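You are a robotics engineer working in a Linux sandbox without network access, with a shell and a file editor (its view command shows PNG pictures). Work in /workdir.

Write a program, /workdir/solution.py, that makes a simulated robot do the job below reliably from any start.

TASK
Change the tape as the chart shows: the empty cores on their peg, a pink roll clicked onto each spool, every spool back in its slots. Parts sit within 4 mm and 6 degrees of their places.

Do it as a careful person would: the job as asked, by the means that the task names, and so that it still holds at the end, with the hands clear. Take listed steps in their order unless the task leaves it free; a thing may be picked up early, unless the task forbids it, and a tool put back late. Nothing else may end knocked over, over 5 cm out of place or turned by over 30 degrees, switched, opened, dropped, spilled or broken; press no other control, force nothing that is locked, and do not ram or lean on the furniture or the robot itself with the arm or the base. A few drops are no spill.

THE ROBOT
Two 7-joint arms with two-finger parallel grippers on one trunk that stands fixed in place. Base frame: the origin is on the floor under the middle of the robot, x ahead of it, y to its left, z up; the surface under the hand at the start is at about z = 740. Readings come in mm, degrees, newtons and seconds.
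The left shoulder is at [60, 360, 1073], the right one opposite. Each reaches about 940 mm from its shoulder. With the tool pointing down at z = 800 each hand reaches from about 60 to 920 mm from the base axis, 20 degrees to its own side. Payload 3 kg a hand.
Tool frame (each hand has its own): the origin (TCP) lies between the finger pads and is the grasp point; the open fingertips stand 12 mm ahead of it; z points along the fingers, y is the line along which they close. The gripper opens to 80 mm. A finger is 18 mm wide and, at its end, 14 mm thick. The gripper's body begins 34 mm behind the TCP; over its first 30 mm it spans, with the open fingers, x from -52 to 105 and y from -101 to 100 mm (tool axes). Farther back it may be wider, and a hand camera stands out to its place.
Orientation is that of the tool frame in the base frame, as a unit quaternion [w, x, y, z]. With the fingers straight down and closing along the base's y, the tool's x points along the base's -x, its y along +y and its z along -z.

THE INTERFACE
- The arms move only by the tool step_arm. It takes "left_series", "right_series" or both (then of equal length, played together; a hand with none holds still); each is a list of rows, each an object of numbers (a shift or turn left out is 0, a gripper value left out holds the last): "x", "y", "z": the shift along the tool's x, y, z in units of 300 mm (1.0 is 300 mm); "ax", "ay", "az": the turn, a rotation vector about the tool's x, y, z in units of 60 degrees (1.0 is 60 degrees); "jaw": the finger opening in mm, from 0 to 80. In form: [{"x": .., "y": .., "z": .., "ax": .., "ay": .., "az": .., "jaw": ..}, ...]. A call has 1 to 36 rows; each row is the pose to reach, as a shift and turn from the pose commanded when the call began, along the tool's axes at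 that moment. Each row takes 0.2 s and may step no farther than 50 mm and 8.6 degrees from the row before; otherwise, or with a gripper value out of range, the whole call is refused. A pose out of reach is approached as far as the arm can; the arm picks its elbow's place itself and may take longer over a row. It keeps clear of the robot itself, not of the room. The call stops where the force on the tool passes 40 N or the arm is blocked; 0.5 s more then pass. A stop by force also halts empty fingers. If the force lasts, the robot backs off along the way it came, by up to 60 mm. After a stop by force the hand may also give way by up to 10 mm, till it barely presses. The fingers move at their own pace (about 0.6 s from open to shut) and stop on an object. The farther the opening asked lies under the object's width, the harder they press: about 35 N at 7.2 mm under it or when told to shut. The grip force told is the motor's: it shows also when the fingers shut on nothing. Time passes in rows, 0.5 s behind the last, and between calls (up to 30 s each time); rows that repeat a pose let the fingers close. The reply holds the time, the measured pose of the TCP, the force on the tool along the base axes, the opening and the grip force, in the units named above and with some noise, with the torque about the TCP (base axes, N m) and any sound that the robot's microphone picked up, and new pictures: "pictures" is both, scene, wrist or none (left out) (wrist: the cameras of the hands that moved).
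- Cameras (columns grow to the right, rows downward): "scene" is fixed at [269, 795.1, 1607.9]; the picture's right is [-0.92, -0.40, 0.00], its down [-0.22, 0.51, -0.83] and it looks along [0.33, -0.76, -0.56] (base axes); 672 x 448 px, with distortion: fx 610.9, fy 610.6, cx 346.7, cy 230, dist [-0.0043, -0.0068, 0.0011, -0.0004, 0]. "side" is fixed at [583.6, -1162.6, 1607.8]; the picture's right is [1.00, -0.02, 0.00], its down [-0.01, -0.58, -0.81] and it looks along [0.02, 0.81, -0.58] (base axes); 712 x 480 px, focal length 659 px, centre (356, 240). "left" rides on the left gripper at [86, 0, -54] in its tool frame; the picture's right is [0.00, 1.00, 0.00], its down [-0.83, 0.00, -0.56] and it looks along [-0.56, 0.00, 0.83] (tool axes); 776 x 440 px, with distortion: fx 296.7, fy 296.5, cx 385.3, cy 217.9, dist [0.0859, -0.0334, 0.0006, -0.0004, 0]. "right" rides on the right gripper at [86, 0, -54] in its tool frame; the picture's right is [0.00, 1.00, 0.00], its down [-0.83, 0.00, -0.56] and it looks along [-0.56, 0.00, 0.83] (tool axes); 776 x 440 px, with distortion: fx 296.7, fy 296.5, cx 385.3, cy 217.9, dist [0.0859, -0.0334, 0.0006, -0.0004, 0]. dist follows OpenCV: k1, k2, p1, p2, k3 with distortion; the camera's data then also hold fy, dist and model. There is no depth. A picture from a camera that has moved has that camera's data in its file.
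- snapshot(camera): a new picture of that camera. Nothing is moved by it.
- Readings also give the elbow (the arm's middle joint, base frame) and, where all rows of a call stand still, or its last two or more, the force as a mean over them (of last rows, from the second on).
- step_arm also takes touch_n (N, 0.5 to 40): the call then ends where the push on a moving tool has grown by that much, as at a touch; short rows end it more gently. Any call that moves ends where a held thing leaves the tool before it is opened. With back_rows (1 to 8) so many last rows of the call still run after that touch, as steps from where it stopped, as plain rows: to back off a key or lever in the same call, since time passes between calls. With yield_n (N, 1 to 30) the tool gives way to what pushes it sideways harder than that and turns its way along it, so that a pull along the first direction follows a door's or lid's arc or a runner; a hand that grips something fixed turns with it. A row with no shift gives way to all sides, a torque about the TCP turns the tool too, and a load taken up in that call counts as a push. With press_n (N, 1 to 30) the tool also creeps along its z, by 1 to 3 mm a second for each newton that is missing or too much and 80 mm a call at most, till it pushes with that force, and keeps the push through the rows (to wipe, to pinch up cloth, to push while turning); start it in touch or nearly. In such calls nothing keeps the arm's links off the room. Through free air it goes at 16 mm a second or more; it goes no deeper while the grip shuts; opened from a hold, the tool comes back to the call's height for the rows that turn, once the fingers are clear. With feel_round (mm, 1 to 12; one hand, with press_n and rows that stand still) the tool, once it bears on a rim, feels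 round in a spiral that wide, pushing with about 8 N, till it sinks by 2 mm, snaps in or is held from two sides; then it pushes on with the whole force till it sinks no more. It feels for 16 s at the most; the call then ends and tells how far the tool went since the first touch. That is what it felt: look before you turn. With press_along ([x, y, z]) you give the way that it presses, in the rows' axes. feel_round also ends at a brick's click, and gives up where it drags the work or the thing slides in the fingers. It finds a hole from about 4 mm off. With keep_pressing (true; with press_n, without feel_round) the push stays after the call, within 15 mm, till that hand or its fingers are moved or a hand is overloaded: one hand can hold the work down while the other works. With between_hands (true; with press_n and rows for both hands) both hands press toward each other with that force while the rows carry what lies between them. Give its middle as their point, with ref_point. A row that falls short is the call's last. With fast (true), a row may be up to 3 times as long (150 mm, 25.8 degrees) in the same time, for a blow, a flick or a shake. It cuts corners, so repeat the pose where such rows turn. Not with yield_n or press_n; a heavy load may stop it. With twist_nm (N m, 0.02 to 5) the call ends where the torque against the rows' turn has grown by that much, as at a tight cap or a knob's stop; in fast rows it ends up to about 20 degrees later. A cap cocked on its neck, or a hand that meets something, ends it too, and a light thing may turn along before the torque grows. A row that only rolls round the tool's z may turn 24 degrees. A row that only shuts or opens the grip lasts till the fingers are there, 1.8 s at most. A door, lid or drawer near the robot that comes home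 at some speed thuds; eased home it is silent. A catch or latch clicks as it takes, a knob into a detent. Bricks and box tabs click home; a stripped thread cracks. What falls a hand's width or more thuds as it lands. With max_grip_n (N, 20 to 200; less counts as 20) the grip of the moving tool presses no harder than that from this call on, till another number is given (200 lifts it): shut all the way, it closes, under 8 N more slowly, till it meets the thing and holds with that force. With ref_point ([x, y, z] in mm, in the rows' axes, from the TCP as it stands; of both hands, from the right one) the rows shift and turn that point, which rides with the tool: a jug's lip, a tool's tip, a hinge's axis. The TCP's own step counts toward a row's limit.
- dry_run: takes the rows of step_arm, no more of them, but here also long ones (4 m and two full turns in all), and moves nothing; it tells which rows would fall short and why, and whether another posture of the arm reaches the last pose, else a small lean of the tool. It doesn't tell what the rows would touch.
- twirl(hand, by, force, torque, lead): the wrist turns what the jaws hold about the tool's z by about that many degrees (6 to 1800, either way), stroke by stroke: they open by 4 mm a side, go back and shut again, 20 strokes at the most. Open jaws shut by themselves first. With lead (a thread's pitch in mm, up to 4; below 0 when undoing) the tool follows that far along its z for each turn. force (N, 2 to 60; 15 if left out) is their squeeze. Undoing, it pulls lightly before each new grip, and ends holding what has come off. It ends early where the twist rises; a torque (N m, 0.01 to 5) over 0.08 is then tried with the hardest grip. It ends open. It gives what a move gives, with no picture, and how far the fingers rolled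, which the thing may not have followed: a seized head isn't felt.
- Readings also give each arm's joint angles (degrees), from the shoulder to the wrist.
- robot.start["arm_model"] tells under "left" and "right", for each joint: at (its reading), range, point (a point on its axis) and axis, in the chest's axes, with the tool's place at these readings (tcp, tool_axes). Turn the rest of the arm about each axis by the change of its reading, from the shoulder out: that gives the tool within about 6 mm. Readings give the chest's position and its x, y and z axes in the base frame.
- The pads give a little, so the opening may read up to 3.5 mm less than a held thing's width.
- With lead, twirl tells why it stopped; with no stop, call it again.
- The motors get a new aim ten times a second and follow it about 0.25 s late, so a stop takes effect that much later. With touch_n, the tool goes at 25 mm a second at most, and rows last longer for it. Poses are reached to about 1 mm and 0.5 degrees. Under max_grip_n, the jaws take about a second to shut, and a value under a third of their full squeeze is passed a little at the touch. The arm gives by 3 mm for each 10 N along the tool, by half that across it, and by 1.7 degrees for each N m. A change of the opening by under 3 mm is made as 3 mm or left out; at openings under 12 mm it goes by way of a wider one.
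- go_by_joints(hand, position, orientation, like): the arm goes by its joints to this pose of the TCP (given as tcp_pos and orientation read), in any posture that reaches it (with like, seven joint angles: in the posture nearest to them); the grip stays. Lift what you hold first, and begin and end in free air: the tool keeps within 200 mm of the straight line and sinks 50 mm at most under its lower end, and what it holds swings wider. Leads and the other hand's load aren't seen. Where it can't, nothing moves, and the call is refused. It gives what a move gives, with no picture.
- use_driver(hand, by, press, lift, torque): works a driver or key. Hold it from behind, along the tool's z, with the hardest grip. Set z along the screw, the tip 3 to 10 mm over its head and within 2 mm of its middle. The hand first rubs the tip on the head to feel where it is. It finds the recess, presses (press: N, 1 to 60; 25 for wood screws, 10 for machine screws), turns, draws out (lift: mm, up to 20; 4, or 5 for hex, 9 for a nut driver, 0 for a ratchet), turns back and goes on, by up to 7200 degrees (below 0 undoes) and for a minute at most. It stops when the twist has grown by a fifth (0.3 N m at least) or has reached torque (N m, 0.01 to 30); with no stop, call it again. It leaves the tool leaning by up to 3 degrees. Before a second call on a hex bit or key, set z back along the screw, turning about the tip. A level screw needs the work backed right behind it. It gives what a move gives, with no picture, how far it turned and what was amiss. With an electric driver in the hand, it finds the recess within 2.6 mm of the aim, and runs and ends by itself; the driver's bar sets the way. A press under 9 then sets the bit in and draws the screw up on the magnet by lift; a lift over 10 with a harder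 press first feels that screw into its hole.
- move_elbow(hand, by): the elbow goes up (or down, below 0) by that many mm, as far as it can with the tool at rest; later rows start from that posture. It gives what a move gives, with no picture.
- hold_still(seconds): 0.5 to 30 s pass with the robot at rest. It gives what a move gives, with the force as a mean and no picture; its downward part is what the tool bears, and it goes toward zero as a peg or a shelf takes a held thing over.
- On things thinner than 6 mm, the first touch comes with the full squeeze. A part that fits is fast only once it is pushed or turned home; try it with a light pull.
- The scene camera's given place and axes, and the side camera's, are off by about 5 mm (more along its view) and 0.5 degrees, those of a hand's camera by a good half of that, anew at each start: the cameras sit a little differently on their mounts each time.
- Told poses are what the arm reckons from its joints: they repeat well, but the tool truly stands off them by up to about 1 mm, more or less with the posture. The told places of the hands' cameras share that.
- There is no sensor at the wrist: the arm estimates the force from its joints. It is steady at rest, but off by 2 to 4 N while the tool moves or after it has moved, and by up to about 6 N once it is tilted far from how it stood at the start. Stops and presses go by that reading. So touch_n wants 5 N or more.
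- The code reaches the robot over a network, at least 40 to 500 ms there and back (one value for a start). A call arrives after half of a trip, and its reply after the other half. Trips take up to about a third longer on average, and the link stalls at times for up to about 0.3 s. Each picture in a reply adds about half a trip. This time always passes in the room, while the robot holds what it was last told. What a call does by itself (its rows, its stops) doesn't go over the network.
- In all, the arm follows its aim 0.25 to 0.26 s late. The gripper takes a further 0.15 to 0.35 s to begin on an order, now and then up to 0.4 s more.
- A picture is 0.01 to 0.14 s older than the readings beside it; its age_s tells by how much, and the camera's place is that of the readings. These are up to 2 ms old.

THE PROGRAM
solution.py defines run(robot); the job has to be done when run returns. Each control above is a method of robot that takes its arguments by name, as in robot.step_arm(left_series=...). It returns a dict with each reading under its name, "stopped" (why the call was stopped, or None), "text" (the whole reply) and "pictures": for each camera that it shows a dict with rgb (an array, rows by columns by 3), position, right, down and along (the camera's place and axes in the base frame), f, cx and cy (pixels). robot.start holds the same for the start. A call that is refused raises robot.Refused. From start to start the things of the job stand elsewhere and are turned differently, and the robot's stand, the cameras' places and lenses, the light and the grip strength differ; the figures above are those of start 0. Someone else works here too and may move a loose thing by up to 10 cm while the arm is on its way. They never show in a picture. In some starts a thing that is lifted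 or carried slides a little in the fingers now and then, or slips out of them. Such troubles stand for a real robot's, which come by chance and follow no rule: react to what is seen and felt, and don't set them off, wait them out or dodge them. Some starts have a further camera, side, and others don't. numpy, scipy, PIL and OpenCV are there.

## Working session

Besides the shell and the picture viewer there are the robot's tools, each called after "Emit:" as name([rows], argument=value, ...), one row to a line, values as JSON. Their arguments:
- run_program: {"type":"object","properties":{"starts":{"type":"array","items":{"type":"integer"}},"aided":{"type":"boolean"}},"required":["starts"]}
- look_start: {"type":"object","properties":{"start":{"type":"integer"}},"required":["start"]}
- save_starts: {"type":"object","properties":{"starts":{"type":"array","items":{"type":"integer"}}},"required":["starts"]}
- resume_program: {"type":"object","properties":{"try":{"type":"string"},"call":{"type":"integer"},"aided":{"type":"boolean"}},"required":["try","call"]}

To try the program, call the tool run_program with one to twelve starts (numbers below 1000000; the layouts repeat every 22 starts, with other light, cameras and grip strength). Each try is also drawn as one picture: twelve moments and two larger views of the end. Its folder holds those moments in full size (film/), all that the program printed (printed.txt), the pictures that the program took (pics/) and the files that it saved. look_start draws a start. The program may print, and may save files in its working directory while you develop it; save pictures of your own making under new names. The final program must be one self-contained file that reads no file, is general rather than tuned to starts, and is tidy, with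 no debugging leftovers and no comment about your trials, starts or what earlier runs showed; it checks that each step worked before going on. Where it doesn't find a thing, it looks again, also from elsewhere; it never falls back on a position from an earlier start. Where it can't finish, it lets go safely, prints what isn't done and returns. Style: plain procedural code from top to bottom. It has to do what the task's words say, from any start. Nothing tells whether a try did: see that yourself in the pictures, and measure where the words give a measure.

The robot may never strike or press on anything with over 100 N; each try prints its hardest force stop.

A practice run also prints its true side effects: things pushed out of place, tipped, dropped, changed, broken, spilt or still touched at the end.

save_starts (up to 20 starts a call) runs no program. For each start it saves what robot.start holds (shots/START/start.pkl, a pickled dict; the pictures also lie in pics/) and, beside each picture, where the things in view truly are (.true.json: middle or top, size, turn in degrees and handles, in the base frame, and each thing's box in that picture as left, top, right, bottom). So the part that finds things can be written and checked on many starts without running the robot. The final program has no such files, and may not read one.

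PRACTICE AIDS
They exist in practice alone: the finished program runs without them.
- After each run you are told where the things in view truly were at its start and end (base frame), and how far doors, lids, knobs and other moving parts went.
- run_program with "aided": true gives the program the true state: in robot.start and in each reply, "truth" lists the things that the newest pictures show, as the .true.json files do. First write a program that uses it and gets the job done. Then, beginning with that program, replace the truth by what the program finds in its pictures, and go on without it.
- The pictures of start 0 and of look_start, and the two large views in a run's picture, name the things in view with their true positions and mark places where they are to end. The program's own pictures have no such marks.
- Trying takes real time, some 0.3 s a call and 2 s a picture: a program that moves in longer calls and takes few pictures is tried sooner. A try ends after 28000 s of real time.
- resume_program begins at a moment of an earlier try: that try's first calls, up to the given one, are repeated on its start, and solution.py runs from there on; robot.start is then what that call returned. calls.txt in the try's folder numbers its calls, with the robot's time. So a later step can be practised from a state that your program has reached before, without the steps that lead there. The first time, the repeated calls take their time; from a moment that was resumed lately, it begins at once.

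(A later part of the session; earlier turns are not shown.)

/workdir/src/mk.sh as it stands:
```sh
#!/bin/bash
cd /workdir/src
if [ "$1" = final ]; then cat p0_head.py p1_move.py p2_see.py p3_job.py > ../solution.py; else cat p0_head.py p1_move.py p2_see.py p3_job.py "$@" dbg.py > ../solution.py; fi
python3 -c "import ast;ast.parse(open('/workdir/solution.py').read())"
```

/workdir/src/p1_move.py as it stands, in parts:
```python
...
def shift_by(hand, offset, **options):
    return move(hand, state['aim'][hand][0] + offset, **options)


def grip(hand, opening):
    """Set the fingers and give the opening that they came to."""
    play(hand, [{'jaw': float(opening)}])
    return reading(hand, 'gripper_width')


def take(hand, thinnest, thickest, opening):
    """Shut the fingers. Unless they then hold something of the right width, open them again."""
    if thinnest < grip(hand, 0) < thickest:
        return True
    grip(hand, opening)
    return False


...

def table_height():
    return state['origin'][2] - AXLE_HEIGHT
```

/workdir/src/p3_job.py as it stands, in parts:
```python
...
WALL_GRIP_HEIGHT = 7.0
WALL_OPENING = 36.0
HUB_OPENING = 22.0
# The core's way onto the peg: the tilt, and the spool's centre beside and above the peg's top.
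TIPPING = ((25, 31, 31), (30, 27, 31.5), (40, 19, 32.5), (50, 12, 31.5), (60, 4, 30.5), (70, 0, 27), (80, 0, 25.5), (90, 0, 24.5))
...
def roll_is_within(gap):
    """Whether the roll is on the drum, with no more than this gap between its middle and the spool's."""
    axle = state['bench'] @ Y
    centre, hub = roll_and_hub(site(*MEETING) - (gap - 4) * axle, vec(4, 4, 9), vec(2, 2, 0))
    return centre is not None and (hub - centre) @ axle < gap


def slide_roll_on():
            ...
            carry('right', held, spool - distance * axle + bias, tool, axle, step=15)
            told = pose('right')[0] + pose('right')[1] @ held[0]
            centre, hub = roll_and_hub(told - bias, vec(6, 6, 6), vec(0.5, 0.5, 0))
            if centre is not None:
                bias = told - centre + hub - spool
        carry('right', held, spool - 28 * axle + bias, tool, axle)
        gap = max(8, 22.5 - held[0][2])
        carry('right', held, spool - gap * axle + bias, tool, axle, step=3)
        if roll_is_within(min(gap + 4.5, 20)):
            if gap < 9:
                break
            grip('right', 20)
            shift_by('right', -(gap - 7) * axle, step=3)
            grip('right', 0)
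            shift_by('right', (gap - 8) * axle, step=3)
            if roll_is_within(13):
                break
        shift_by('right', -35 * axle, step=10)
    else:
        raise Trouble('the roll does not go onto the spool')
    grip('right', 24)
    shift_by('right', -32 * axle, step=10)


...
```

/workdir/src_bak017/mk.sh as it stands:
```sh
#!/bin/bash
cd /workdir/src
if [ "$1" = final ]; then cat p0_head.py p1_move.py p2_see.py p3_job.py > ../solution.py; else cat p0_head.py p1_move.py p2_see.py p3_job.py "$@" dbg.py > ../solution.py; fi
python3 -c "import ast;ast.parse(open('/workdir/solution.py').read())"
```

```bash
cd /workdir; cat src/p2_see.py; cat src/dbg.py; cat dev/res.py; cat dev/summ.py; tail -30 solution.py
```

```text
# ---------------------------------------------------------------- cameras

def make_view(picture, position, axes, tint=1.0):
    rgb = (np.asarray(picture['rgb']) / tint).astype(np.float32)
    return {'rgb': cv2.GaussianBlur(rgb, (0, 0), 1.0),
            'tone': cv2.GaussianBlur(255 * np.sqrt((rgb + 6) / 261), (0, 0), 0.8),
            'position': position, 'axes': axes,
            'focal': vec(picture['f'], picture.get('fy', picture['f'])),
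            'centre': vec(picture['cx'], picture['cy']),
            'dist': np.asarray(picture.get('dist', np.zeros(5)), float)}


def told_view(picture):
    axes = np.column_stack([picture['right'], picture['down'], picture['along']])
    return make_view(picture, vec(*picture['position']), axes)


def project(view, points):
    """Pixels of points; those behind the camera land far outside the picture."""
    local = (points - view['position']) @ view['axes']
    depth = np.maximum(local[..., 2], 1e-3)
    x, y = local[..., 0] / depth, local[..., 1] / depth
    k1, k2, p1, p2, k3 = view['dist']
    r2 = np.minimum(x * x + y * y, 2.6)
    x, y = np.clip(x, -9, 9), np.clip(y, -9, 9)
    gain = 1 + r2 * (k1 + r2 * (k2 + r2 * k3))
    bent = np.stack([x * gain + 2 * p1 * x * y + p2 * (r2 + 2 * x * x),
                     y * gain + 2 * p2 * x * y + p1 * (r2 + 2 * y * y)], -1)
    return bent * view['focal'] + view['centre']


def sample(image, pixels):
    """Values of an image at a two-dimensional array of pixels."""
    pixels = pixels.astype(np.float32)
    return cv2.remap(image, pixels[..., 0], pixels[..., 1], cv2.INTER_LINEAR, borderMode=cv2.BORDER_REPLICATE)


def in_picture(view, pixels, margin=0):
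    rows, columns = view['rgb'].shape[:2]
    return np.all((pixels >= margin) & (pixels <= vec(columns, rows) - 1 - margin), -1)


def colour_mask(view, colour):
    red, green, blue = cv2.split(view['rgb'] + 1)
    if colour == 'pink':
        mask = (red > 60) & (green < 0.84 * red) & (green > 0.33 * red) & (blue - green > 0.02 * red)
    elif colour == 'yellow':
        mask = (red > 60) & (green > 0.68 * red) & (green < 1.05 * red) & (blue < 0.38 * green)
    elif colour == 'brown':
        mask = (red > 30) & (green < 0.9 * red) & (green > 0.6 * red) & (blue < 0.7 * red) & (blue > 0.33 * red) & (blue < green)
    else:
        mask = np.maximum(np.maximum(red, green), blue) < 0.45 * np.median(green) + 12
    return mask.astype(np.float32)


def finger_tint(view, position, axes, opening):
    """The colour cast of a hand's camera, from how it shows the grey fingers."""
    points = vec(*[(9, side * (opening / 2 + y), z) for side in (1, -1) for y in (13, 15, 17) for z in (-14, -17, -20)])
    colour = np.median(sample(view['rgb'], project(view, position + points @ axes.T)[None])[0], 0)
    return np.clip(colour / colour.mean(), 0.85, 1.15)


def colour_share(view, colour, points):
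    """The share of the points in view that have this colour."""
    pixels = project(view, points)
    seen = in_picture(view, pixels)
    return float(sample(colour_mask(view, colour), pixels[None])[0][seen].mean()) if seen.any() else 0.0


def plan_view(view, colour, height, low, high, step):
    """Where a colour lies on a level plane: a map, and the place of each of its cells."""
    x, y = np.meshgrid(np.arange(low[0], high[0], step), np.arange(low[1], high[1], step), indexing='ij')
    places = np.stack([x, y, np.full_like(x, height)], -1)
    pixels = project(view, places)
    return sample(colour_mask(view, colour), pixels) * in_picture(view, pixels).astype(np.float32), places


# ---------------------------------------------------------------- outlines
# An outline is an array of points with their tangents. A shape is a function that gives the
# outline seen from an eye, both in the thing's own frame.

def segment(start, end, count):
    points = np.linspace(start, end, count)
    return np.stack([points, np.tile(unit(end - start), (count, 1))], 1)


def arc(eye, radius, height, spread=180.0):
    """The part of a circle about z that lies within spread degrees of the eye's bearing."""
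    count = int(max(6, radius * spread / 110))
    angles = np.arctan2(eye[1], eye[0]) + np.radians(spread) * (2 * (np.arange(count) + 0.5) / count - 1)
    cos, sin, zero = np.cos(angles), np.sin(angles), np.zeros(count)
    return np.stack([np.column_stack([radius * cos, radius * sin, zero + height]), np.column_stack([-sin, cos, zero])], 1)


def facing(eye, radius):
    """How many degrees of a cylinder's wall the eye sees to each side."""
    return np.degrees(np.arccos(min(1.0, radius / max(np.hypot(eye[0], eye[1]), 1e-6))))


def flanks(eye, low_radius, low, high_radius, high, count=8):
    """The two straight sides of a cylinder or a cone about z."""
    slope = (low_radius - high_radius) / (high - low)
    spread = facing(eye, high_radius - slope * (eye[2] - high))
    if not 1 < spread < 179:
        return np.zeros((0, 2, 3))
    ways = [turn(Z, side * spread) @ unit(eye * vec(1, 1, 0)) for side in (1, -1)]
    return np.concatenate([segment(low_radius * way + low * Z, high_radius * way + high * Z, count) for way in ways])


def wheel_shape(eye, radius, inner):
    parts = [flanks(eye, radius, 2 - HALF_WIDTH, radius, HALF_WIDTH - 2)]
    for side in (1, -1):
        if side * eye[2] > HALF_WIDTH + 0.2 * np.linalg.norm(eye):
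            parts += [arc(eye, r, side * HALF_WIDTH) for r in (radius,) + inner]
        else:
            parts.append(arc(eye, radius, side * HALF_WIDTH, facing(eye, radius)))
    return np.concatenate(parts)


def roll_shape(eye):
    return wheel_shape(eye, ROLL_RADIUS, (CORE_RADIUS,))


def roll_behind_spool_shape(eye):
    return np.concatenate([arc(eye, ROLL_RADIUS, HALF_WIDTH, 85), arc(eye, CORE_RADIUS, HALF_WIDTH, 70),
                           arc(eye, ROLL_RADIUS, -HALF_WIDTH, facing(eye, ROLL_RADIUS))])


def seated_shape(eye, radius=CORE_RADIUS):
    """What the dispenser leaves in sight of a core or a roll, which hangs a little below the axle."""
    outline = wheel_shape(eye + Y, radius, ())
    outline[:, 0] -= Y
    points = outline[:, 0]
    way_up = np.maximum(WELL_TOP - points[:, 1], 0) / np.maximum(eye[1] - points[:, 1], 1e-6)
    return outline[(way_up == 0) | (np.abs(points[:, 2] + way_up * (eye[2] - points[:, 2])) < WELL_HALF_WIDTH)]


def three_cores_shape(eye):
    parts = []
    for bay in (-1, 0, 1):
        outline = seated_shape(eye - bay * BAY_PITCH * Z)
        outline[:, 0] += bay * BAY_PITCH * Z
        parts.append(outline)
    return np.concatenate(parts)


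def flange_shape(eye):
    return np.concatenate([arc(eye, FLANGE_RADIUS, FLANGE_FACE, 100), arc(eye, RECESS_RADIUS, FLANGE_FACE, 125),
                           arc(eye, RECESS_RADIUS, FLANGE_FACE, 124), arc(eye, HUB_RADIUS, FLANGE_FACE + 0.3, 110)])


def peg_shape(eye):
    return np.concatenate([arc(eye, PEG_TOP_RADIUS, 0), arc(eye, PEG_TOP_RADIUS, 0, 179),
                           flanks(eye, PEG_RADIUS, -36, PEG_RADIUS, -PEG_CHAMFER - 1),
                           flanks(eye, PEG_RADIUS, -PEG_CHAMFER, PEG_TOP_RADIUS, 0, 5)])


def pads_outline(opening):
    parts = []
    for side in (1, -1):
        for (start, end), count in zip((PAD_EDGES + opening / 2 * Y) * vec(1, side, 1), (14, 12, 6, 6)):
            parts.append(segment(start, end, count))
    return np.concatenate(parts)


# ---------------------------------------------------------------- fitting a shape to a picture

def place_outline(view, shape, centre, axes):
    """The outline in view: its points in the thing's frame, their pixels and the normals there."""
    outline = shape((view['position'] - centre) @ axes)
    points = centre + outline[:, 0] @ axes.T
    pixels = project(view, points)
    along = project(view, points + 0.2 * outline[:, 1] @ axes.T) - pixels
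    along /= np.linalg.norm(along, axis=1, keepdims=True) + 1e-9
    seen = in_picture(view, pixels, 4)
    return outline[seen, 0], pixels[seen], np.column_stack([-along[:, 1], along[:, 0]])[seen]


def nearest_edges(view, pixels, normals, reach):
    """For each pixel, how far along its normal the strongest edge lies, and whether there is one."""
    steps = np.arange(-reach - 1, reach + 1.01, 0.5)
    across = pixels[:, None] + steps[:, None] * normals[:, None]
    sideways = normals[:, None, ::-1] * vec(1.5, -1.5)
    profile = sum(sample(view['tone'], across + k * sideways) for k in (-1, 0, 1)) / 3
    strength = np.linalg.norm(profile[:, 2:] - profile[:, :-2], axis=2)
    best = np.argmax(strength[:, 1:-1], 1) + 1
    before, peak, after = (strength[np.arange(len(best)), best + k] for k in (-1, 0, 1))
    offsets = steps[best + 1] + 0.25 * (before - after) / np.minimum(before - 2 * peak + after, -1e-6)
    return offsets, (peak >= before) & (peak >= after) & (peak > 3)


def best_shift(view, shape, centre, axes, span):
    """The shift, within span along the thing's axes, that lays most of its outline on edges."""
    points, _, normals = place_outline(view, shape, centre, axes)
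    if len(points) < 10:
        return np.zeros(3)
    pitch = 3 * np.linalg.norm(centre - view['position']) / view['focal'][0]
    ranges = [np.linspace(-s, s, 2 * int(min(np.ceil(s / pitch), 13)) + 1) for s in span]
    shifts = np.stack(np.meshgrid(*ranges), -1).reshape(-1, 3) @ axes.T
    every = max(1, len(points) // 70)
    pixels = project(view, centre + points[::every] @ axes.T + shifts[:, None])
    reach = 2.2 * normals[::every]
    contrast = np.linalg.norm(sample(view['tone'], pixels + reach) - sample(view['tone'], pixels - reach), axis=2)
    return shifts[np.argmax(np.minimum(contrast, 30).mean(1))]


def fit_shape(view, shape, centre, axes, span, lean):
    """Fit a shape that lies within about span (mm) and lean (degrees) of a guess, in its own axes.

    Gives its centre, its axes and the share of its outline that the picture bears out.
    """
    scale = np.concatenate([span, np.radians(lean)])

    def posed(x):
        return centre + axes @ (x * scale)[:3], axes @ Rotation.from_rotvec((x * scale)[3:]).as_matrix()

    def gaps(x):
        origin, turned = posed(x)
        return (((project(view, origin + points @ turned.T) - pixels) * normals).sum(1) - offsets)[found]

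    def misfit(x):
        soft = gaps(x) * 5 / reach
        return np.concatenate([np.sign(soft) * np.sqrt(np.log1p(soft ** 2)) * reach / 5, 0.7 * x])

    shift = best_shift(view, shape, centre, axes, span) @ axes
    x = np.concatenate([shift / np.maximum(span, 1e-6), np.zeros(3)])
    for reach in (5, 4, 3, 2, 2):
        points, pixels, normals = place_outline(view, shape, *posed(x))
        if len(points) < 20:
            return centre, axes, 0.0
        offsets, found = nearest_edges(view, pixels, normals, reach)
        x = least_squares(misfit, x, max_nfev=12).x
    return (*posed(x), float(np.sum(np.abs(gaps(x)) < 1.0) / len(points)))


def best_fit(view, shape, guesses, span, lean):
    """The best of the fits from several guesses, each a centre with axes."""
    return max((fit_shape(view, shape, centre, axes, span, lean) for centre, axes in guesses), key=lambda fit: fit[2])


def rib_bearing(view, centre, axes):
    """The angle about the spool's axle, from its x, of one of the six ribs in its recess."""
    bearings = np.arange(0, 60, 0.5)
    angles = np.radians(bearings[:, None] + 60 * np.arange(6))[..., None]
    radii = np.linspace(25, 31, 9)
    flat = np.stack([radii * np.cos(angles), radii * np.sin(angles), 0 * angles * radii], -1).reshape(len(bearings), -1, 3)
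    grey = view['tone'].mean(2)
    top, wall = (sample(grey, project(view, centre + (flat + height * Z) @ axes.T)) for height in (12.0, 8.5))
    score = np.clip(top - wall, -25, 25).mean(1)
    score = sum(np.roll(score, k) for k in range(-2, 3))
    return bearings[np.argmax(score)]


# ---------------------------------------------------------------- finding things

def wheel_top(centre, axes, radius):
    """Points on the upper, near part of the tread of a core or a roll that stands on edge."""
    angles, across = np.meshgrid(np.radians(np.linspace(30, 90, 9)), np.linspace(-7, 7, 3))
    local = np.column_stack([radius * np.cos(angles.ravel()), radius * np.sin(angles.ravel()), across.ravel()])
    return centre + local @ axes.T


def yellow_body_in(view):
    """The middle of the dispenser's body, or None."""
    yellow, places = plan_view(view, 'yellow', TABLE + AXLE_HEIGHT, (300, -600), (1100, 600), 4)
    body = cv2.blur(yellow, (55, 50))
    if body.max() < 0.35:
        return None
    middle = places[np.unravel_index(np.argmax(body), body.shape)]
    for _ in range(3):
        middle = places[(np.abs(places - middle).max(2) < 135) & (yellow > 0.5)].mean(0)
    return middle


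def dispenser_in(view, body):
    """The middle spool's centre and the dispenser's turn, or None."""
    yellow, places = plan_view(view, 'yellow', TABLE + AXLE_HEIGHT, body - 240, body + 240, 4)
    brown, _ = plan_view(view, 'brown', TABLE + AXLE_HEIGHT + 25, body - 240, body + 240, 4)
    near_body = np.all(np.abs(places - body)[..., :2] < (100, 40), axis=2)
    x, y = np.meshgrid(np.arange(-40, 41, 4), np.arange(-120, 121, 4), indexing='ij')
    guesses = []
    for yaw in range(-24, 25, 4):
        across = y * np.cos(np.radians(yaw)) - x * np.sin(np.radians(yaw))
        off_bay = np.abs((across + BAY_PITCH / 2) % BAY_PITCH - BAY_PITCH / 2)
        inside = (np.abs(x * np.cos(np.radians(yaw)) + y * np.sin(np.radians(yaw))) < 36) & (np.abs(across) < 95)
        score = (cv2.filter2D(brown, -1, (inside & (off_bay < 12)).astype(np.float32))
                 + cv2.filter2D(yellow - brown, -1, (inside & (off_bay > 24)).astype(np.float32))) * near_body
        guesses.append((score.max(), yaw, places[np.unravel_index(np.argmax(score), score.shape)]))
    guesses = [(place, turn(Z, yaw) @ UPRIGHT) for _, yaw, place in sorted(guesses, key=lambda guess: -guess[0])[:3]]
    centre, axes, support = best_fit(view, three_cores_shape, guesses, vec(18, 10, 12), vec(0, 4, 0))
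    shares = [colour_share(view, 'brown', wheel_top(centre + bay * BAY_PITCH * axes[:, 2], axes, CORE_RADIUS))
              for bay in (-1, 0, 1)]
    return (centre, axes @ UPRIGHT.T) if support > 0.55 and min(shares) > 0.5 else None


def ring_points(centre, axes, radius, height):
    return centre + arc(X, radius, height)[:, 0] @ axes.T


def propped_poses(view, place):
    """How a roll may rest on or against something, if its upper face is seen toward this place."""
    eye = view['position']
    for tilt, lift in ((0, BOARD), (0, 2 * HALF_WIDTH), (9, 0), (19, 0), (30, 0)):
        top = table_height() + lift + 2 * HALF_WIDTH * np.cos(np.radians(tilt)) + ROLL_RADIUS * np.sin(np.radians(tilt))
        for bearing in range(0, 360, 60) if tilt else (0,):
            axes = turn(turn(Z, bearing) @ X, tilt)
            yield eye + (place - eye) * (top - eye[2]) / (place[2] - eye[2]) - HALF_WIDTH * axes[:, 2], axes


def is_roll(view, centre, axes, support):
    return support > 0.45 and colour_share(view, 'pink', ring_points(centre, axes, 47, HALF_WIDTH)) > 0.6


def rolls_in(view):
    """The centres and axes of the rolls that lie on the table in this view."""
    pink, places = plan_view(view, 'pink', table_height() + 2 * HALF_WIDTH, (300, -750), (1100, 450), 2)
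    radii = np.hypot(*np.meshgrid(np.arange(-60, 61, 2), np.arange(-60, 61, 2)))
    tape, hole = (radii > 42) & (radii < 52), radii < 40
    score = cv2.filter2D(pink, -1, (tape / tape.sum() - hole / hole.sum()).astype(np.float32))
    along, across, _ = np.moveaxis((places - state['origin']) @ state['bench'], 2, 0)
    score[(along > BODY_BOX[0][0]) & (across > BODY_BOX[0][1])] = 0
    rolls = []
    while score.max() > 0.35:
        place = places[np.unravel_index(np.argmax(score), score.shape)]
        score[np.linalg.norm(places - place, axis=2) < 60] = 0
        fit = fit_shape(view, roll_shape, place - HALF_WIDTH * Z, np.eye(3), vec(8, 8, 2), vec(1, 1, 0))
        if fit[2] < 0.62:
            propped = best_fit(view, roll_shape, propped_poses(view, place), vec(8, 8, 3), vec(5, 5, 0))
            fit = propped if propped[2] > fit[2] + 0.1 else fit
        if is_roll(view, *fit):
            rolls.append(fit[:2])
    return rolls


# ======== development wrapper
import pickle, sys, time, traceback
np.set_printoptions(precision=1, suppress=True, linewidth=200)
_LOG = open('log.txt', 'w'); _print = print
def print(*a, **k):
    _print(*a, file=_LOG, flush=True)
    if a and str(a[0]).startswith(('Not done', '!')): _print(*a)
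_D = {'n': 0, 'calls': 0, 'seen': {}}
def _who():
    f = sys._getframe(2); names = []
    while f and f.f_code.co_name not in ('run', '_run'):
        if not f.f_code.co_name.startswith(('_', '<')): names.append(f.f_code.co_name)
        f = f.f_back
    return '/'.join(names[::-1][-3:])
_play = play
def play(hand, rows, **o):
    r = _play(hand, rows, **o); _D['calls'] += 1
    ex = [l[:170] for l in r['text'].split('\n') if l and not l.startswith(('t:', 'left_', 'right_', 'chest', 'left joints', 'right joints'))]
    if 'pictures' in o:
        _D['n'] += 1
        pickle.dump(dict(pic=r['pictures'][hand], S={k: v for k, v in r.items() if k != 'pictures'}, mount=state['mount'][hand], state={k: v for k, v in state.items() if k not in ('robot', 'reply')}, who=_who()), open('v%03d_%s.pkl' % (_D['n'], hand[0]), 'wb'))
        T = [t for t in r.get('truth', []) if any(k in t['name'] for k in ('spool', 'core', 'roll', 'dispenser'))]
        L = ['%s %s t%d' % (t['name'].split()[-1], [int(v) for v in t['centre']], t['tilt']) for t in T]
        _D['T'] = T
        print('#%d %.0f look v%03d_%s' % (_D['calls'], r['t'], _D['n'], hand[0]), _who(), ' | '.join(l for l in L if l not in _D['seen']), ex or ''); _D['seen'].update(dict.fromkeys(L))
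    else:
        print('#%d %.0f' % (_D['calls'], r['t']), hand[0], _who(), pose(hand)[0], 'F', reading(hand, 'wrist_force'), 'w', reading(hand, 'gripper_width'), 'q', [round(v) for v in reading(hand, 'joint angles')], ex or '')
    return r
_fit = fit_shape
def fit_shape(view, shape, c, a, span, lean):
    r = _fit(view, shape, c, a, span, lean)
    _D.setdefault('fits', []).append(dict(n=_D['n'], shape=shape.__name__, who=_who(), c=c, a=a, span=span, lean=lean, r=r))
    T = [(np.linalg.norm(vec(*t['centre']) - r[0]), t) for t in _D.get('T', []) if ('roll' in t['name']) == ('roll' in shape.__name__ or 'lambda' in shape.__name__) and 'core' not in t['name']]
    e = r[0] - vec(*min(T, key=lambda t: t[0])[1]['centre']) if T else vec(99, 99, 99)
    print('      fit', shape.__name__, r[0], 'moved', r[0] - c, 'lean', np.degrees(r[1][:, 2] @ a)[:2], 'sup %.2f' % r[2], ('err %s' % e) if np.abs(e).max() < 30 else '')
    return r
def _trace(name):
    f = globals()[name]
    def _g(*a, **k):
        r = f(*a, **k); print('     ', name, '->', r); return r
    globals()[name] = _g
for _n in TRACE if 'TRACE' in globals() else ('rib_bearing', 'drum_is_bare', 'stack_is_whole', 'yellow_body_in'): _trace(_n)
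_let_go = let_go
def let_go(hand, *a):
    if hand == 'right':
        print(traceback.format_exc())
        for h in HANDS: look(h)
        for c in ('scene', 'side'):
            try:
                r = state['robot'].snapshot(camera=c); print(c, [(t['name'], t['centre'], t['tilt']) for t in r.get('truth', []) if any(k in t['name'] for k in ('spool', 'core', 'roll'))])
            except Exception as e: print(e)
    _let_go(hand, *a)
_run = run
def run(robot):
    _run(robot)
    pickle.dump(_D['fits'], open('fits.pkl', 'wb'))
    print('END')
# usage: res.py run 'python statements'  -> builds solution.py that resumes with that run's calibration
from vt import *
import os
run=sys.argv[1]; D=f'/workdir/runs/{run}'
M={h:pickle.load(open(sorted(glob.glob(f'{D}/v*_{h[0]}.pkl'))[-1],'rb')) for h in HANDS}
last=pickle.load(open(sorted(glob.glob(f'{D}/v*.pkl'))[-1],'rb'))
if 'state' in last: st=last['state']; o,b,T=st['origin'],st['bench'],st['tint']
else:
    f=max([f for f in pickle.load(open(D+'/fits.pkl','rb')) if f['shape']=='three_cores_shape'],key=lambda f:f['r'][2]); o,b=f['r'][0],f['r'][1]@UPRIGHT.T; T={h:tint(run,h) for h in HANDS}
A=lambda a:'np.array(%r)'%np.asarray(a).tolist()
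s='\ndef run(robot):\n    state.update(robot=robot, reply=robot.start, aim={}, origin=%s, bench=%s,\n        mount={%s}, tint={%s})\n'%(A(o),A(b),','.join('%r:(%s,%s)'%(h,A(M[h]['mount'][0]),A(M[h]['mount'][1])) for h in HANDS),','.join('%r:%s'%(h,A(T[h])) for h in HANDS))
s+='    for h in HANDS: state["aim"][h]=pose(h)\n'+''.join('    '+l+'\n' for l in sys.argv[2].split('\n'))
open('/tmp/res_part.py','w').write(s); os.system('/workdir/src/mk.sh /tmp/res_part.py')
import sys,re,glob
for d in sys.argv[1:]:
    L=open(d+('/log.txt' if glob.glob(d+'/log.txt') else '/printed.txt')).read().split('\n')
    print('==',d,[l for l in L if l.startswith('Not done')], 'snaps',sum('snap' in l for l in L))
    for i,l in enumerate(L):
        if 'left the tool' in l or 'thud' in l or ('heard' in l and 'snap' not in l) or ('stopped' in l and 'put_back' not in l): print('   ',l[:190])
        m=re.search(r'fit (\S+) .*moved \[(.*?)\].*sup (\S+)(?: err \[(.*?)\])?',l)
        if m:
            mv=[float(x) for x in m[2].split()]; who=next(k for k in L[i::-1] if k.startswith('#'))
            if 'three' in m[1] or 'pick_roll' in who or 'calibrate' in who: continue
            er=[float(x) for x in (m[4] or '0').split()]
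            if max(map(abs,mv))>4.5 or float(m[3])<0.58 or max(map(abs,er))>2.2: print('   ',who[:60],'|',l.strip()[:150])
    return r
_fit = fit_shape
def fit_shape(view, shape, c, a, span, lean):
    r = _fit(view, shape, c, a, span, lean)
    _D.setdefault('fits', []).append(dict(n=_D['n'], shape=shape.__name__, who=_who(), c=c, a=a, span=span, lean=lean, r=r))
    T = [(np.linalg.norm(vec(*t['centre']) - r[0]), t) for t in _D.get('T', []) if ('roll' in t['name']) == ('roll' in shape.__name__ or 'lambda' in shape.__name__) and 'core' not in t['name']]
    e = r[0] - vec(*min(T, key=lambda t: t[0])[1]['centre']) if T else vec(99, 99, 99)
    print('      fit', shape.__name__, r[0], 'moved', r[0] - c, 'lean', np.degrees(r[1][:, 2] @ a)[:2], 'sup %.2f' % r[2], ('err %s' % e) if np.abs(e).max() < 30 else '')
    return r
def _trace(name):
    f = globals()[name]
    def _g(*a, **k):
        r = f(*a, **k); print('     ', name, '->', r); return r
    globals()[name] = _g
for _n in TRACE if 'TRACE' in globals() else ('rib_bearing', 'drum_is_bare', 'stack_is_whole', 'yellow_body_in'): _trace(_n)
_let_go = let_go
def let_go(hand, *a):
    if hand == 'right':
        print(traceback.format_exc())
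        for h in HANDS: look(h)
        for c in ('scene', 'side'):
            try:
                r = state['robot'].snapshot(camera=c); print(c, [(t['name'], t['centre'], t['tilt']) for t in r.get('truth', []) if any(k in t['name'] for k in ('spool', 'core', 'roll'))])
            except Exception as e: print(e)
    _let_go(hand, *a)
_run = run
def run(robot):
    _run(robot)
    pickle.dump(_D['fits'], open('fits.pkl', 'wb'))
    print('END')
```

Emit:
resume_program(try="025_start206", call=129, aided=true)

```text
start 206: the program ran to its end; ended at 256 s after 54 calls; force stops 0; side effects: td hub1 is still touched; picture: runs/026_start206/film.png
truly, at the start (base frame, mm): tape spool middle [708.0, 78.0, 825.0], turned 155.0 degrees; empty core middle [708.0, 78.0, 824.0], turned 108.0 degrees; tape spool middle [708.0, 0.0, 825.0], turned 155.0 degrees; empty core middle [708.0, 0.0, 824.0], turned 108.0 degrees; tape spool middle [708.0, -78.0, 825.0], turned 156.0 degrees; empty core middle [708.0, -78.0, 824.0], turned 108.0 degrees; pink tape roll middle [612.0, -204.0, 752.0], turned -91.0 degrees; pink tape roll middle [739.0, -237.0, 752.0], turned -89.0 degrees; pink tape roll middle [587.0, -370.0, 752.0], turned 177.0 degrees; wide tape dispenser middle [676.0, 61.0, 797.0], turned -90.0 degrees; coupler ring middle [656.0, 360.0, 748.0], turned -90.0 degrees
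truly, at the end (base frame, mm): tape spool middle [709.0, 78.0, 825.0], turned -180.0 degrees; empty core middle [709.0, 78.0, 824.0], turned 180.0 degrees; tape spool middle [647.0, -20.0, 998.0], turned -175.0 degrees; empty core middle [677.0, 194.0, 790.0], turned 93.0 degrees; tape spool middle [707.0, -78.0, 825.0], turned 0.0 degrees; empty core middle [677.0, 198.0, 766.0], turned 90.0 degrees; pink tape roll middle [647.0, -20.0, 998.0], turned 179.0 degrees; pink tape roll middle [739.0, -237.0, 752.0], turned -89.0 degrees; pink tape roll middle [707.0, -78.0, 825.0], turned -173.0 degrees; wide tape dispenser middle [676.0, 62.0, 797.0], turned -90.0 degrees; tape chart middle [925.0, -80.0, 873.0], turned -87.0 degrees; coupler ring middle [656.0, 360.0, 748.0], turned -90.0 degrees
```

```bash
cd /workdir; cut -c1-200 runs/026_start206/log.txt | sed 's/ q \[[^]]*\]//' | tail -62
```

```text
#15 208 l slide_roll_on/carry/move [ 648.2   -4.1 1000.3] F [1.2, 5.6, 0.6] w 14.9 
#16 209 look v006_r slide_roll_on/roll_in_right/look spool [648, -20, 997] t90 
      fit roll_shape [ 649.1 -103.2 1000.4] moved [ 0.6 -0.3  0.4] lean [-0.  -0.1] sup 0.76 err [0.1 0.8 0.4]
#17 211 r slide_roll_on/carry/move [ 648.5  -81.6 1044.3] F [-0.5, -1.3, -0.8] w 14.9 
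#18 211 look v007_l slide_roll_on/roll_and_hub/look spool [648, -20, 998] t90 | roll [648, -76, 999] t90 
      fit flange_shape [648.4 -19.6 999.1] moved [ 0.1  1.3 -0.1] lean [-0.1 -0. ] sup 0.72 err [0.4 0.4 1.1]
      fit roll_behind_spool_shape [ 648.7  -75.6 1001.7] moved [-0.1 -0.8  2. ] lean [-0.6 -0.5] sup 0.94 err [0.7 0.4 2.7]
#19 213 r slide_roll_on/carry/move [ 647.6  -58.5 1041.6] F [0.1, -0.5, 0.0] w 14.9 
#20 214 look v008_l slide_roll_on/roll_and_hub/look roll [648, -53, 996] t90 
      fit flange_shape [648.4 -19.8 999.1] moved [ 0.1  1.3 -0.1] lean [-0.1  0. ] sup 0.74 err [0.4 0.2 1.1]
      fit roll_behind_spool_shape [648.4 -52.6 998.8] moved [ 0.5 -0.3 -0.9] lean [-0.7 -0.4] sup 0.91 err [0.4 0.4 2.8]
#21 215 r slide_roll_on/carry/move [ 647.9  -53.5 1042.5] F [-1.2, -0.7, -1.1] w 14.9 
#22 216 r slide_roll_on/carry/move [ 647.3  -42.6 1042. ] F [-0.2, -3.2, -0.8] w 14.9 
#23 217 look v009_l roll_is_within/roll_and_hub/look spool [648, -19, 997] t90 | roll [648, -37, 997] t90 
      fit flange_shape [648.7 -18.3 999. ] moved [ 0.1  1.4 -0.2] lean [ 0.1 -0. ] sup 0.74 err [0.7 0.7 2. ]
      fit roll_behind_spool_shape [648.6 -36.4 999.6] moved [ 0.1 -1.1 -0.2] lean [-0.9 -0.8] sup 0.90 err [0.6 0.6 2.6]
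#24 219 r fit_roll/slide_roll_on/grip [ 647.8  -42.4 1042.1] F [-1.7, -2.6, 1.7] w 19.5 
#25 220 r slide_roll_on/shift_by/move [ 647.5  -50.8 1041.2] F [-1.9, 0.4, -0.9] w 19.8 
#26 221 r fit_roll/slide_roll_on/grip [ 647.6  -50.8 1041.1] F [-2.0, 0.4, -0.2] w 14.9 
#27 222 r slide_roll_on/shift_by/move [ 647.4  -42.5 1041.9] F [-1.5, -2.0, 0.3] w 14.9 
#28 223 look v010_l roll_is_within/roll_and_hub/look spool [648, -20, 997] t89 | roll [648, -36, 997] t90 
      fit flange_shape [648.5 -19.3 999.1] moved [0.1 1.4 0. ] lean [1.2 0.1] sup 0.73 err [0.5 0.7 2.1]
      fit roll_behind_spool_shape [648.5 -35.8 999.5] moved [ 0.1 -7.4 -0.3] lean [ 0.3 -0.3] sup 0.93 err [0.5 0.2 2.5]
#29 225 r slide_roll_on/shift_by/move [ 647.4  -77.9 1041.1] F [-1.4, 0.2, 0.3] w 14.9 
#30 226 look v011_l slide_roll_on/spool_in_left/look spool [648, -20, 998] t89 | roll [648, -71, 996] t90 
      fit flange_shape [648.5 -19.5 999.3] moved [0.1 1.4 0. ] lean [1.1 0.1] sup 0.73 err [0.5 0.5 1.3]
#31 227 l slide_roll_on/carry/move [648.4  -4.  999.6] F [2.8, 4.8, -0.9] w 14.9 
#32 227 look v012_r slide_roll_on/roll_in_right/look  
      fit roll_shape [648.2 -69.8 996.6] moved [0.7 0.5 0.4] lean [ 1.2 -0.1] sup 0.82 err [0.2 1.2 0.6]
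#33 229 r slide_roll_on/carry/move [ 648.3  -81.6 1044.3] F [-0.8, -1.3, -1.8] w 14.9 
#34 230 look v013_l slide_roll_on/roll_and_hub/look roll [648, -75, 1000] t90 
      fit flange_shape [648.5 -19.5 999.3] moved [0.1 1.4 0.1] lean [1.2 0.1] sup 0.72 err [0.5 0.5 1.3]
      fit roll_behind_spool_shape [ 649.   -74.7 1002.3] moved [ 0.1 -0.7  2.6] lean [-0.3 -0.6] sup 0.93 err [1.  0.3 2.3]
#35 231 r slide_roll_on/carry/move [ 646.6  -59.3 1041.6] F [-1.6, -1.4, -1.2] w 14.9 
#36 232 look v014_l slide_roll_on/roll_and_hub/look roll [648, -53, 997] t90 
      fit flange_shape [648.4 -19.6 999.3] moved [0.1 1.4 0.1] lean [1.2 0.1] sup 0.69 err [0.4 0.4 1.3]
      fit roll_behind_spool_shape [648.2 -52.9 999.3] moved [ 0.5 -0.4 -0.8] lean [-0.7 -0.6] sup 0.93 err [0.2 0.1 2.3]
#37 233 r slide_roll_on/carry/move [ 646.8  -54.4 1041.2] F [-0.6, -1.2, -1.3] w 14.9 
#38 234 r slide_roll_on/carry/move [ 646.9  -42.3 1041.8] F [0.2, -3.2, -0.3] w 14.5 
#39 235 look v015_l roll_is_within/roll_and_hub/look  
      fit flange_shape [648.8 -18.  999.1] moved [0.1 1.4 0.1] lean [1.3 0. ] sup 0.70 err [0.8 1.  2.1]
      fit roll_behind_spool_shape [648.6 -35.4 999.4] moved [ 0.2 -0.5 -0.3] lean [-1.  -0.7] sup 0.92 err [0.6 0.6 2.4]
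#40 237 r fit_roll/slide_roll_on/grip [ 647.2  -42.1 1041.8] F [-0.7, -3.9, 0.9] w 19.5 
#41 238 r slide_roll_on/shift_by/move [ 646.9  -48.7 1041.4] F [-0.9, 0.8, 0.1] w 19.5 
#42 239 r fit_roll/slide_roll_on/grip [ 647.   -48.6 1041.6] F [0.5, 1.2, 1.2] w 14.5 
#43 240 r slide_roll_on/shift_by/move [ 647.1  -42.5 1042.1] F [0.4, -1.6, 1.1] w 14.5 
#44 241 look v016_l roll_is_within/roll_and_hub/look spool [648, -20, 998] t88 | roll [648, -31, 997] t91 
      fit flange_shape [648.3 -19.2 999.2] moved [0.1 1.4 0.3] lean [ 3. -0.] sup 0.72 err [0.3 0.8 1.2]
      fit roll_behind_spool_shape [648.2 -30.5 999.7] moved [-0.3 -2.1 -0.1] lean [-0.   0.6] sup 0.88 err [0.2 0.5 2.7]
#45 243 r fit_roll/slide_roll_on/grip [ 647.1  -42.5 1041.9] F [-0.4, -0.7, 0.4] w 24.8 
#46 244 r slide_roll_on/shift_by/move [ 647.1  -74.  1042.1] F [-1.0, 0.7, 0.5] w 24.8 
#47 245 r fit_roll/press_home/move [648.7 -84.  999.2] F [-0.7, -0.9, 0.5] w 78.9 
#48 246 look v017_r fit_roll/press_home/look roll [648, -30, 997] t93 
      fit roll_shape [647.6 -28.9 997.6] moved [-0.8 -0.5 -2.2] lean [1.3 3.1] sup 0.94 err [-0.4  1.1  0.6]
      fit roll_shape [647.6 -28.9 997.6] moved [-0.8 -0.5 -2.2] lean [ 1.3 -1.9] sup 0.94 err [-0.4  1.1  0.6]
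#49 248 r fit_roll/press_home/move [648.  -67.5 997.4] F [0.1, -0.6, 1.2] w 78.9 
#50 251 r fit_roll/press_home/move [650.4 -36.  997. ] F [-0.8, -16.6, -1.0] w 78.9 
#51 252 r fit_roll/press_home/move [650.7 -34.7 997.1] F [-0.3, -18.8, -1.7] w 78.9 
#52 253 r fit_roll/press_home/move [650.9 -32.8 996.7] F [-0.9, -21.0, -1.3] w 78.9 
#53 254 r fit_roll/press_home/move [651.3 -30.5 996.7] F [-1.7, -22.5, 0.8] w 78.9 ['heard: snap']
#54 256 r fit_roll/press_home/move [647.8 -89.1 997.3] F [-1.1, 0.7, 0.4] w 78.9 
END
```

```bash
cd /workdir; cut -c1-200 runs/026_start206/log.txt | sed 's/ q \[[^]]*\]//' | head -32; echo; grep -n "^#1[3-6][0-9] " runs/025_start206/log.txt | cut -c1-200 | sed 's/ q \[[^]]*\]//' | sed -n 12,40p
```

```text
#1 185 r pick_roll/find_rolls/move [ 566.8 -289.5 1000.1] F [-0.5, 0.5, -0.2] w 35.6 
#2 186 look v001_r pick_roll/find_rolls/look spool [709, 78, 825] t90 | core [709, 78, 824] t90 | spool [648, -20, 998] t91 | core [677, 194, 790] t180 | spool [707, -78, 825] t90 | core [677, 198, 76
      fit roll_shape [ 609.9 -202.9  751.4] moved [-0.1 -0.9  0.4] lean [-0.2 -0.3] sup 0.86 err [-2.1  1.1 -0.6]
      fit roll_shape [ 737.4 -235.8  750.1] moved [ 1.4  0.2 -0.9] lean [-0.1 -0.2] sup 0.72 err [-1.6  1.2 -1.9]
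#3 190 r fit_roll/pick_roll/move [ 564.3 -203.9  872. ] F [-2.9, 0.9, 1.0] w 35.6 
#4 191 look v002_r fit_roll/pick_roll/look  
      fit roll_shape [ 611.5 -203.2  751.9] moved [ 1.6 -0.3  0.5] lean [0.2 0.3] sup 0.99 err [-0.5  0.8 -0.1]
#5 192 r fit_roll/pick_roll/move [ 566.5 -203.2  807.5] F [-0.6, 0.7, -0.4] w 35.6 
#6 193 look v003_r fit_roll/pick_roll/look  
      fit roll_shape [ 611.4 -203.1  751.9] moved [-0.   0.1 -0.1] lean [0.1 0.3] sup 0.92 err [-0.6  0.9 -0.1]
#7 194 r fit_roll/pick_roll/move [ 566.6 -202.5  801.8] F [-1.6, 0.7, -0.2] w 35.6 
#8 196 r fit_roll/pick_roll/move [ 566.3 -202.8  758.8] F [-2.4, 0.7, -1.2] w 35.6 
#9 197 r pick_roll/take/grip [ 566.3 -202.8  758.8] F [-2.2, 0.9, -1.0] w 14.5 
#10 199 r pick_roll/shift_by/move [ 566.1 -203.2  818.5] F [-1.2, 1.4, -2.3] w 14.5 
#11 200 look v004_r pick_roll/roll_in_right/look roll [611, -203, 812] t0 
      fit roll_shape [ 610.5 -202.3  811.6] moved [-0.4  0.7  0.3] lean [-0.2 -0.2] sup 0.84 err [-0.5  0.7 -0.4]
#12 204 r fit_roll/slide_roll_on/move [ 648.9 -229.9  974.5] F [-1.4, 0.7, -2.4] w 14.5 
#13 207 r fit_roll/slide_roll_on/move [ 649.3 -109.6 1044.8] F [-0.7, -1.9, -0.5] w 14.9 
#14 207 look v005_l slide_roll_on/spool_in_left/look roll [649, -104, 1000] t90 
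      fit flange_shape [648.7 -19.3 999.5] moved [ 0.1  1.3 -0.2] lean [-0.1 -0. ] sup 0.71 err [0.7 0.7 1.5]
#15 208 l slide_roll_on/carry/move [ 648.2   -4.1 1000.3] F [1.2, 5.6, 0.6] w 14.9 
#16 209 look v006_r slide_roll_on/roll_in_right/look spool [648, -20, 997] t90 
      fit roll_shape [ 649.1 -103.2 1000.4] moved [ 0.6 -0.3  0.4] lean [-0.  -0.1] sup 0.76 err [0.1 0.8 0.4]
#17 211 r slide_roll_on/carry/move [ 648.5  -81.6 1044.3] F [-0.5, -1.3, -0.8] w 14.9 
#18 211 look v007_l slide_roll_on/roll_and_hub/look spool [648, -20, 998] t90 | roll [648, -76, 999] t90 
      fit flange_shape [648.4 -19.6 999.1] moved [ 0.1  1.3 -0.1] lean [-0.1 -0. ] sup 0.72 err [0.4 0.4 1.1]
      fit roll_behind_spool_shape [ 648.7  -75.6 1001.7] moved [-0.1 -0.8  2. ] lean [-0.6 -0.5] sup 0.94 err [0.7 0.4 2.7]
#19 213 r slide_roll_on/carry/move [ 647.6  -58.5 1041.6] F [0.1, -0.5, 0.0] w 14.9 
#20 214 look v008_l slide_roll_on/roll_and_hub/look roll [648, -53, 996] t90 
      fit flange_shape [648.4 -19.8 999.1] moved [ 0.1  1.3 -0.1] lean [-0.1  0. ] sup 0.74 err [0.4 0.2 1.1]
      fit roll_behind_spool_shape [648.4 -52.6 998.8] moved [ 0.5 -0.3 -0.9] lean [-0.7 -0.4] sup 0.91 err [0.4 0.4 2.8]
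#21 215 r slide_roll_on/carry/move [ 647.9  -53.5 1042.5] F [-1.2, -0.7, -1.1] w 14.9 

197:#141 203 r fetch_roll/slide_roll_on/move [ 649.  -229.2  975.1] F [-2.1, 0.1, -2.3] w 14.9 
198:#142 206 r fetch_roll/slide_roll_on/move [ 648.4 -109.1 1045.1] F [-1.1, -1.8, -2.1] w 14.9 
199:#143 207 look v038_l slide_roll_on/spool_in_left/look roll [649, -104, 1000] t90 
201:#144 208 l slide_roll_on/carry/move [648.4  -4.  999.5] F [0.4, 4.0, 1.5] w 14.9 
202:#145 209 look v039_r slide_roll_on/roll_in_right/look  
204:#146 210 r slide_roll_on/carry/move [ 648.   -80.9 1044.4] F [-1.4, -1.0, -0.6] w 14.9 
205:#147 211 look v040_l fetch_roll/slide_roll_on/look  
208:#148 212 r slide_roll_on/carry/move [ 647.3  -57.9 1041.7] F [-1.0, -0.2, -0.8] w 14.9 
209:#149 213 look v041_l fetch_roll/slide_roll_on/look  
212:#150 214 r slide_roll_on/carry/move [ 647.2  -53.5 1041.5] F [-1.5, -0.7, -2.0] w 14.9 
213:#151 216 r slide_roll_on/carry/move [ 647.8  -42.4 1042.1] F [0.1, -3.5, -1.1] w 14.9 
214:#152 217 look v042_l fetch_roll/slide_roll_on/look spool [648, -19, 997] t90 | roll [648, -37, 997] t90 
217:#153 219 r fetch_roll/slide_roll_on/grip [ 647.5  -42.3 1042.5] F [0.2, -2.8, 0.3] w 23.8 
218:#154 220 r slide_roll_on/shift_by/move [ 647.2  -72.6 1042.1] F [-1.2, -0.1, -0.7] w 23.8 
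219:#155 221 r press_home/move [648.6 -84.2 999.9] F [-0.7, -0.7, -0.4] w 78.9 
220:#156 222 look v043_r press_home/look roll [650, -80, 923] t89 
233:#157 224 look v044_l let_go/look  
234:#158 224 look v045_r let_go/look  
237:#159 228 r let_go/shift_by/move [ 649.2 -154.7  999.2] F [-0.5, -0.3, -0.9] w 78.9 
238:#160 231 r let_go/let_go/move [ 596.9 -289.8 1000.6] F [-1.3, 0.7, -0.5] w 78.5 ['heard: thud']
239:#161 235 l let_go/shift_by/move [648.4  66.2 999.6] F [3.5, 4.8, 1.7] w 14.9 
240:#162 238 l let_go/let_go/move [ 537.   291.7 1028.9] F [0.0, -2.1, -1.4] w 14.9 
241:#163 240 l let_go/let_go/move [536.5 290.1 869.1] F [-0.8, -0.4, 0.6] w 14.9 
242:#164 245 l let_go/shift_by/move [537.4 290.3 777.6] F [-1.1, -0.2, 0.9] w 14.9 ["stopped in row 25 (left hand): the force on the tool changed by as much as was ask
243:#165 246 l let_go/let_go/grip [536.6 290.6 777.5] F [0.2, -1.3, 0.0] w 22.8 
244:#166 249 l let_go/let_go/move [ 535.6  290.3 1029.6] F [-0.4, 1.1, -3.1] w 22.8 
```

```bash
cd /workdir; python3 - <<'E'
p='src/p3_job.py'; s=open(p).read()
s=s.replace("""            grip('right', 20)
            shift_by('right', -(gap - 7) * axle, step=3)""","""            grip('right', RELEASE_OPENING)
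            shift_by('right', -(gap - 7) * axle, step=3)""")
s=s.replace("""    grip('right', 24)
    shift_by('right', -32 * axle, step=10)""","""    grip('right', RELEASE_OPENING)
    shift_by('right', -32 * axle, step=10)""")
s=s.replace("WALL_OPENING = 36.0\n","WALL_OPENING = 36.0\nRELEASE_OPENING = 31.0\n")
open(p,'w').write(s)
E
cd dev; python3 res.py 025_start206 'again(fit_roll)'
```

```text
(no output)
```

Emit:
resume_program(try="025_start206", call=129, aided=true)

```text
start 206: the program ran to its end; ended at 238 s after 38 calls; force stops 0; side effects: td hub1 is still touched; picture: runs/027_start206/film.png
truly, at the start (base frame, mm): tape spool middle [708.0, 78.0, 825.0], turned 155.0 degrees; empty core middle [708.0, 78.0, 824.0], turned 108.0 degrees; tape spool middle [708.0, 0.0, 825.0], turned 155.0 degrees; empty core middle [708.0, 0.0, 824.0], turned 108.0 degrees; tape spool middle [708.0, -78.0, 825.0], turned 156.0 degrees; empty core middle [708.0, -78.0, 824.0], turned 108.0 degrees; pink tape roll middle [612.0, -204.0, 752.0], turned -91.0 degrees; pink tape roll middle [739.0, -237.0, 752.0], turned -89.0 degrees; pink tape roll middle [587.0, -370.0, 752.0], turned 177.0 degrees; wide tape dispenser middle [676.0, 61.0, 797.0], turned -90.0 degrees; coupler ring middle [656.0, 360.0, 748.0], turned -90.0 degrees
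truly, at the end (base frame, mm): tape spool middle [709.0, 78.0, 825.0], turned -180.0 degrees; empty core middle [709.0, 78.0, 824.0], turned 180.0 degrees; tape spool middle [647.0, -20.0, 998.0], turned -152.0 degrees; empty core middle [677.0, 194.0, 790.0], turned 93.0 degrees; tape spool middle [707.0, -78.0, 825.0], turned 0.0 degrees; empty core middle [677.0, 198.0, 766.0], turned 90.0 degrees; pink tape roll middle [647.0, -20.0, 998.0], turned 179.0 degrees; pink tape roll middle [739.0, -237.0, 752.0], turned -89.0 degrees; pink tape roll middle [707.0, -78.0, 825.0], turned -173.0 degrees; wide tape dispenser middle [676.0, 62.0, 797.0], turned -90.0 degrees; tape chart middle [925.0, -80.0, 873.0], turned -87.0 degrees; coupler ring middle [656.0, 360.0, 748.0], turned -90.0 degrees
```

```bash
cd /workdir; cut -c1-200 runs/027_start206/log.txt | sed 's/ q \[[^]]*\]//' | sed -n '31,$p'
```

```text
      fit roll_behind_spool_shape [648.3 -52.1 998.9] moved [-0.1  0.2 -0.6] lean [-0.6 -0.2] sup 0.91 err [ 0.3 -0.1  2.9]
#21 215 r slide_roll_on/carry/move [ 648.1  -53.7 1041.1] F [-1.2, -0.7, -1.2] w 14.9 
#22 216 r slide_roll_on/carry/move [ 647.7  -42.2 1041.5] F [-0.7, -4.2, 0.1] w 14.9 
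#23 217 look v009_l roll_is_within/roll_and_hub/look spool [648, -19, 997] t90 | roll [648, -36, 996] t90 
      fit flange_shape [649.  -17.9 998.8] moved [ 0.1  1.4 -0.2] lean [ 0.1 -0. ] sup 0.74 err [1.  1.1 1.8]
      fit roll_behind_spool_shape [648.8 -35.7 999.1] moved [ 0.4 -0.4 -0.7] lean [-0.8 -0.3] sup 0.90 err [0.8 0.3 3.1]
#24 219 r fit_roll/slide_roll_on/grip [ 647.3  -41.7 1042. ] F [-1.1, -3.1, 2.3] w 30.4 
#25 220 r slide_roll_on/shift_by/move [ 647.3  -50.2 1041.3] F [-1.9, 0.1, -0.3] w 30.7 
#26 221 r fit_roll/slide_roll_on/grip [ 647.2  -50.  1041.6] F [-1.5, 0.4, 0.3] w 14.5 
#27 222 r slide_roll_on/shift_by/move [ 647.5  -42.7 1041.7] F [-1.8, -2.2, 0.1] w 14.5 
#28 223 look v010_l roll_is_within/roll_and_hub/look spool [647, -20, 998] t89 | roll [647, -31, 997] t91 
      fit flange_shape [648.  -19.1 999.3] moved [ 0.1  1.4 -0.1] lean [ 0.8 -0. ] sup 0.75 err [1.  0.9 1.3]
      fit roll_behind_spool_shape [647.8 -30.3 999.6] moved [-0.6 -2.  -0.2] lean [-0.2  1. ] sup 0.86 err [0.8 0.7 2.6]
#29 224 r fit_roll/slide_roll_on/grip [ 647.7  -42.2 1041.9] F [-0.6, -1.9, 0.9] w 31.4 
#30 226 r slide_roll_on/shift_by/move [ 647.7  -74.8 1041.8] F [-0.1, -0.5, 0.7] w 31.4 
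#31 227 r fit_roll/press_home/move [649.  -83.5 999.6] F [-0.7, -0.8, 0.8] w 78.9 
#32 228 look v011_r fit_roll/press_home/look roll [647, -31, 997] t92 
      fit roll_shape [647.3 -29.4 997.4] moved [-1.1 -1.  -2.4] lean [0.9 2.1] sup 0.93 err [0.3 1.6 0.4]
      fit roll_shape [647.3 -29.4 997.4] moved [-1.1 -1.  -2.4] lean [ 0.9 -2.9] sup 0.95 err [0.3 1.6 0.4]
#33 230 r fit_roll/press_home/move [647.6 -66.4 997.1] F [-1.4, -0.9, 1.1] w 78.9 
#34 233 r fit_roll/press_home/move [649.4 -36.1 996.5] F [-1.6, -16.2, 0.1] w 78.9 
#35 234 r fit_roll/press_home/move [650.2 -34.5 996.4] F [-1.3, -18.4, 0.5] w 78.9 
#36 235 r fit_roll/press_home/move [650.5 -32.9 996.4] F [-1.3, -21.0, -0.1] w 78.9 
#37 236 r fit_roll/press_home/move [650.8 -31.  996.5] F [-1.4, -22.2, -0.8] w 78.9 ['heard: snap']
#38 238 r fit_roll/press_home/move [647.4 -89.5 997.9] F [-1.1, 1.6, 0.2] w 78.9 
END
```

```bash
cd /workdir; python3 - <<'E'
p='src/p3_job.py'; s=open(p).read()
old=s[s.index("        if roll_is_within(min(gap + 4.5, 20)):"):s.index("        shift_by('right', -35 * axle, step=10)")]
new="""        if roll_is_within(min(gap + 4.5, 20)):
            if gap < 9:
                break
            grip('right', RELEASE_OPENING)
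            shift_by('right', -(gap - 7) * axle, step=3)
            if not take('right', 12, 17, RELEASE_OPENING):
                break
            shift_by('right', (gap - 8) * axle, step=3)
            if roll_is_within(14):
                break
"""
s=s.replace(old,new)
open(p,'w').write(s)
p='src/p1_move.py'; s=open(p).read()
s=s.replace("\n\n\n\ndef table_height","\n\n\ndef table_height")
open(p,'w').write(s)
E
src/mk.sh
```

```text
(no output)
```

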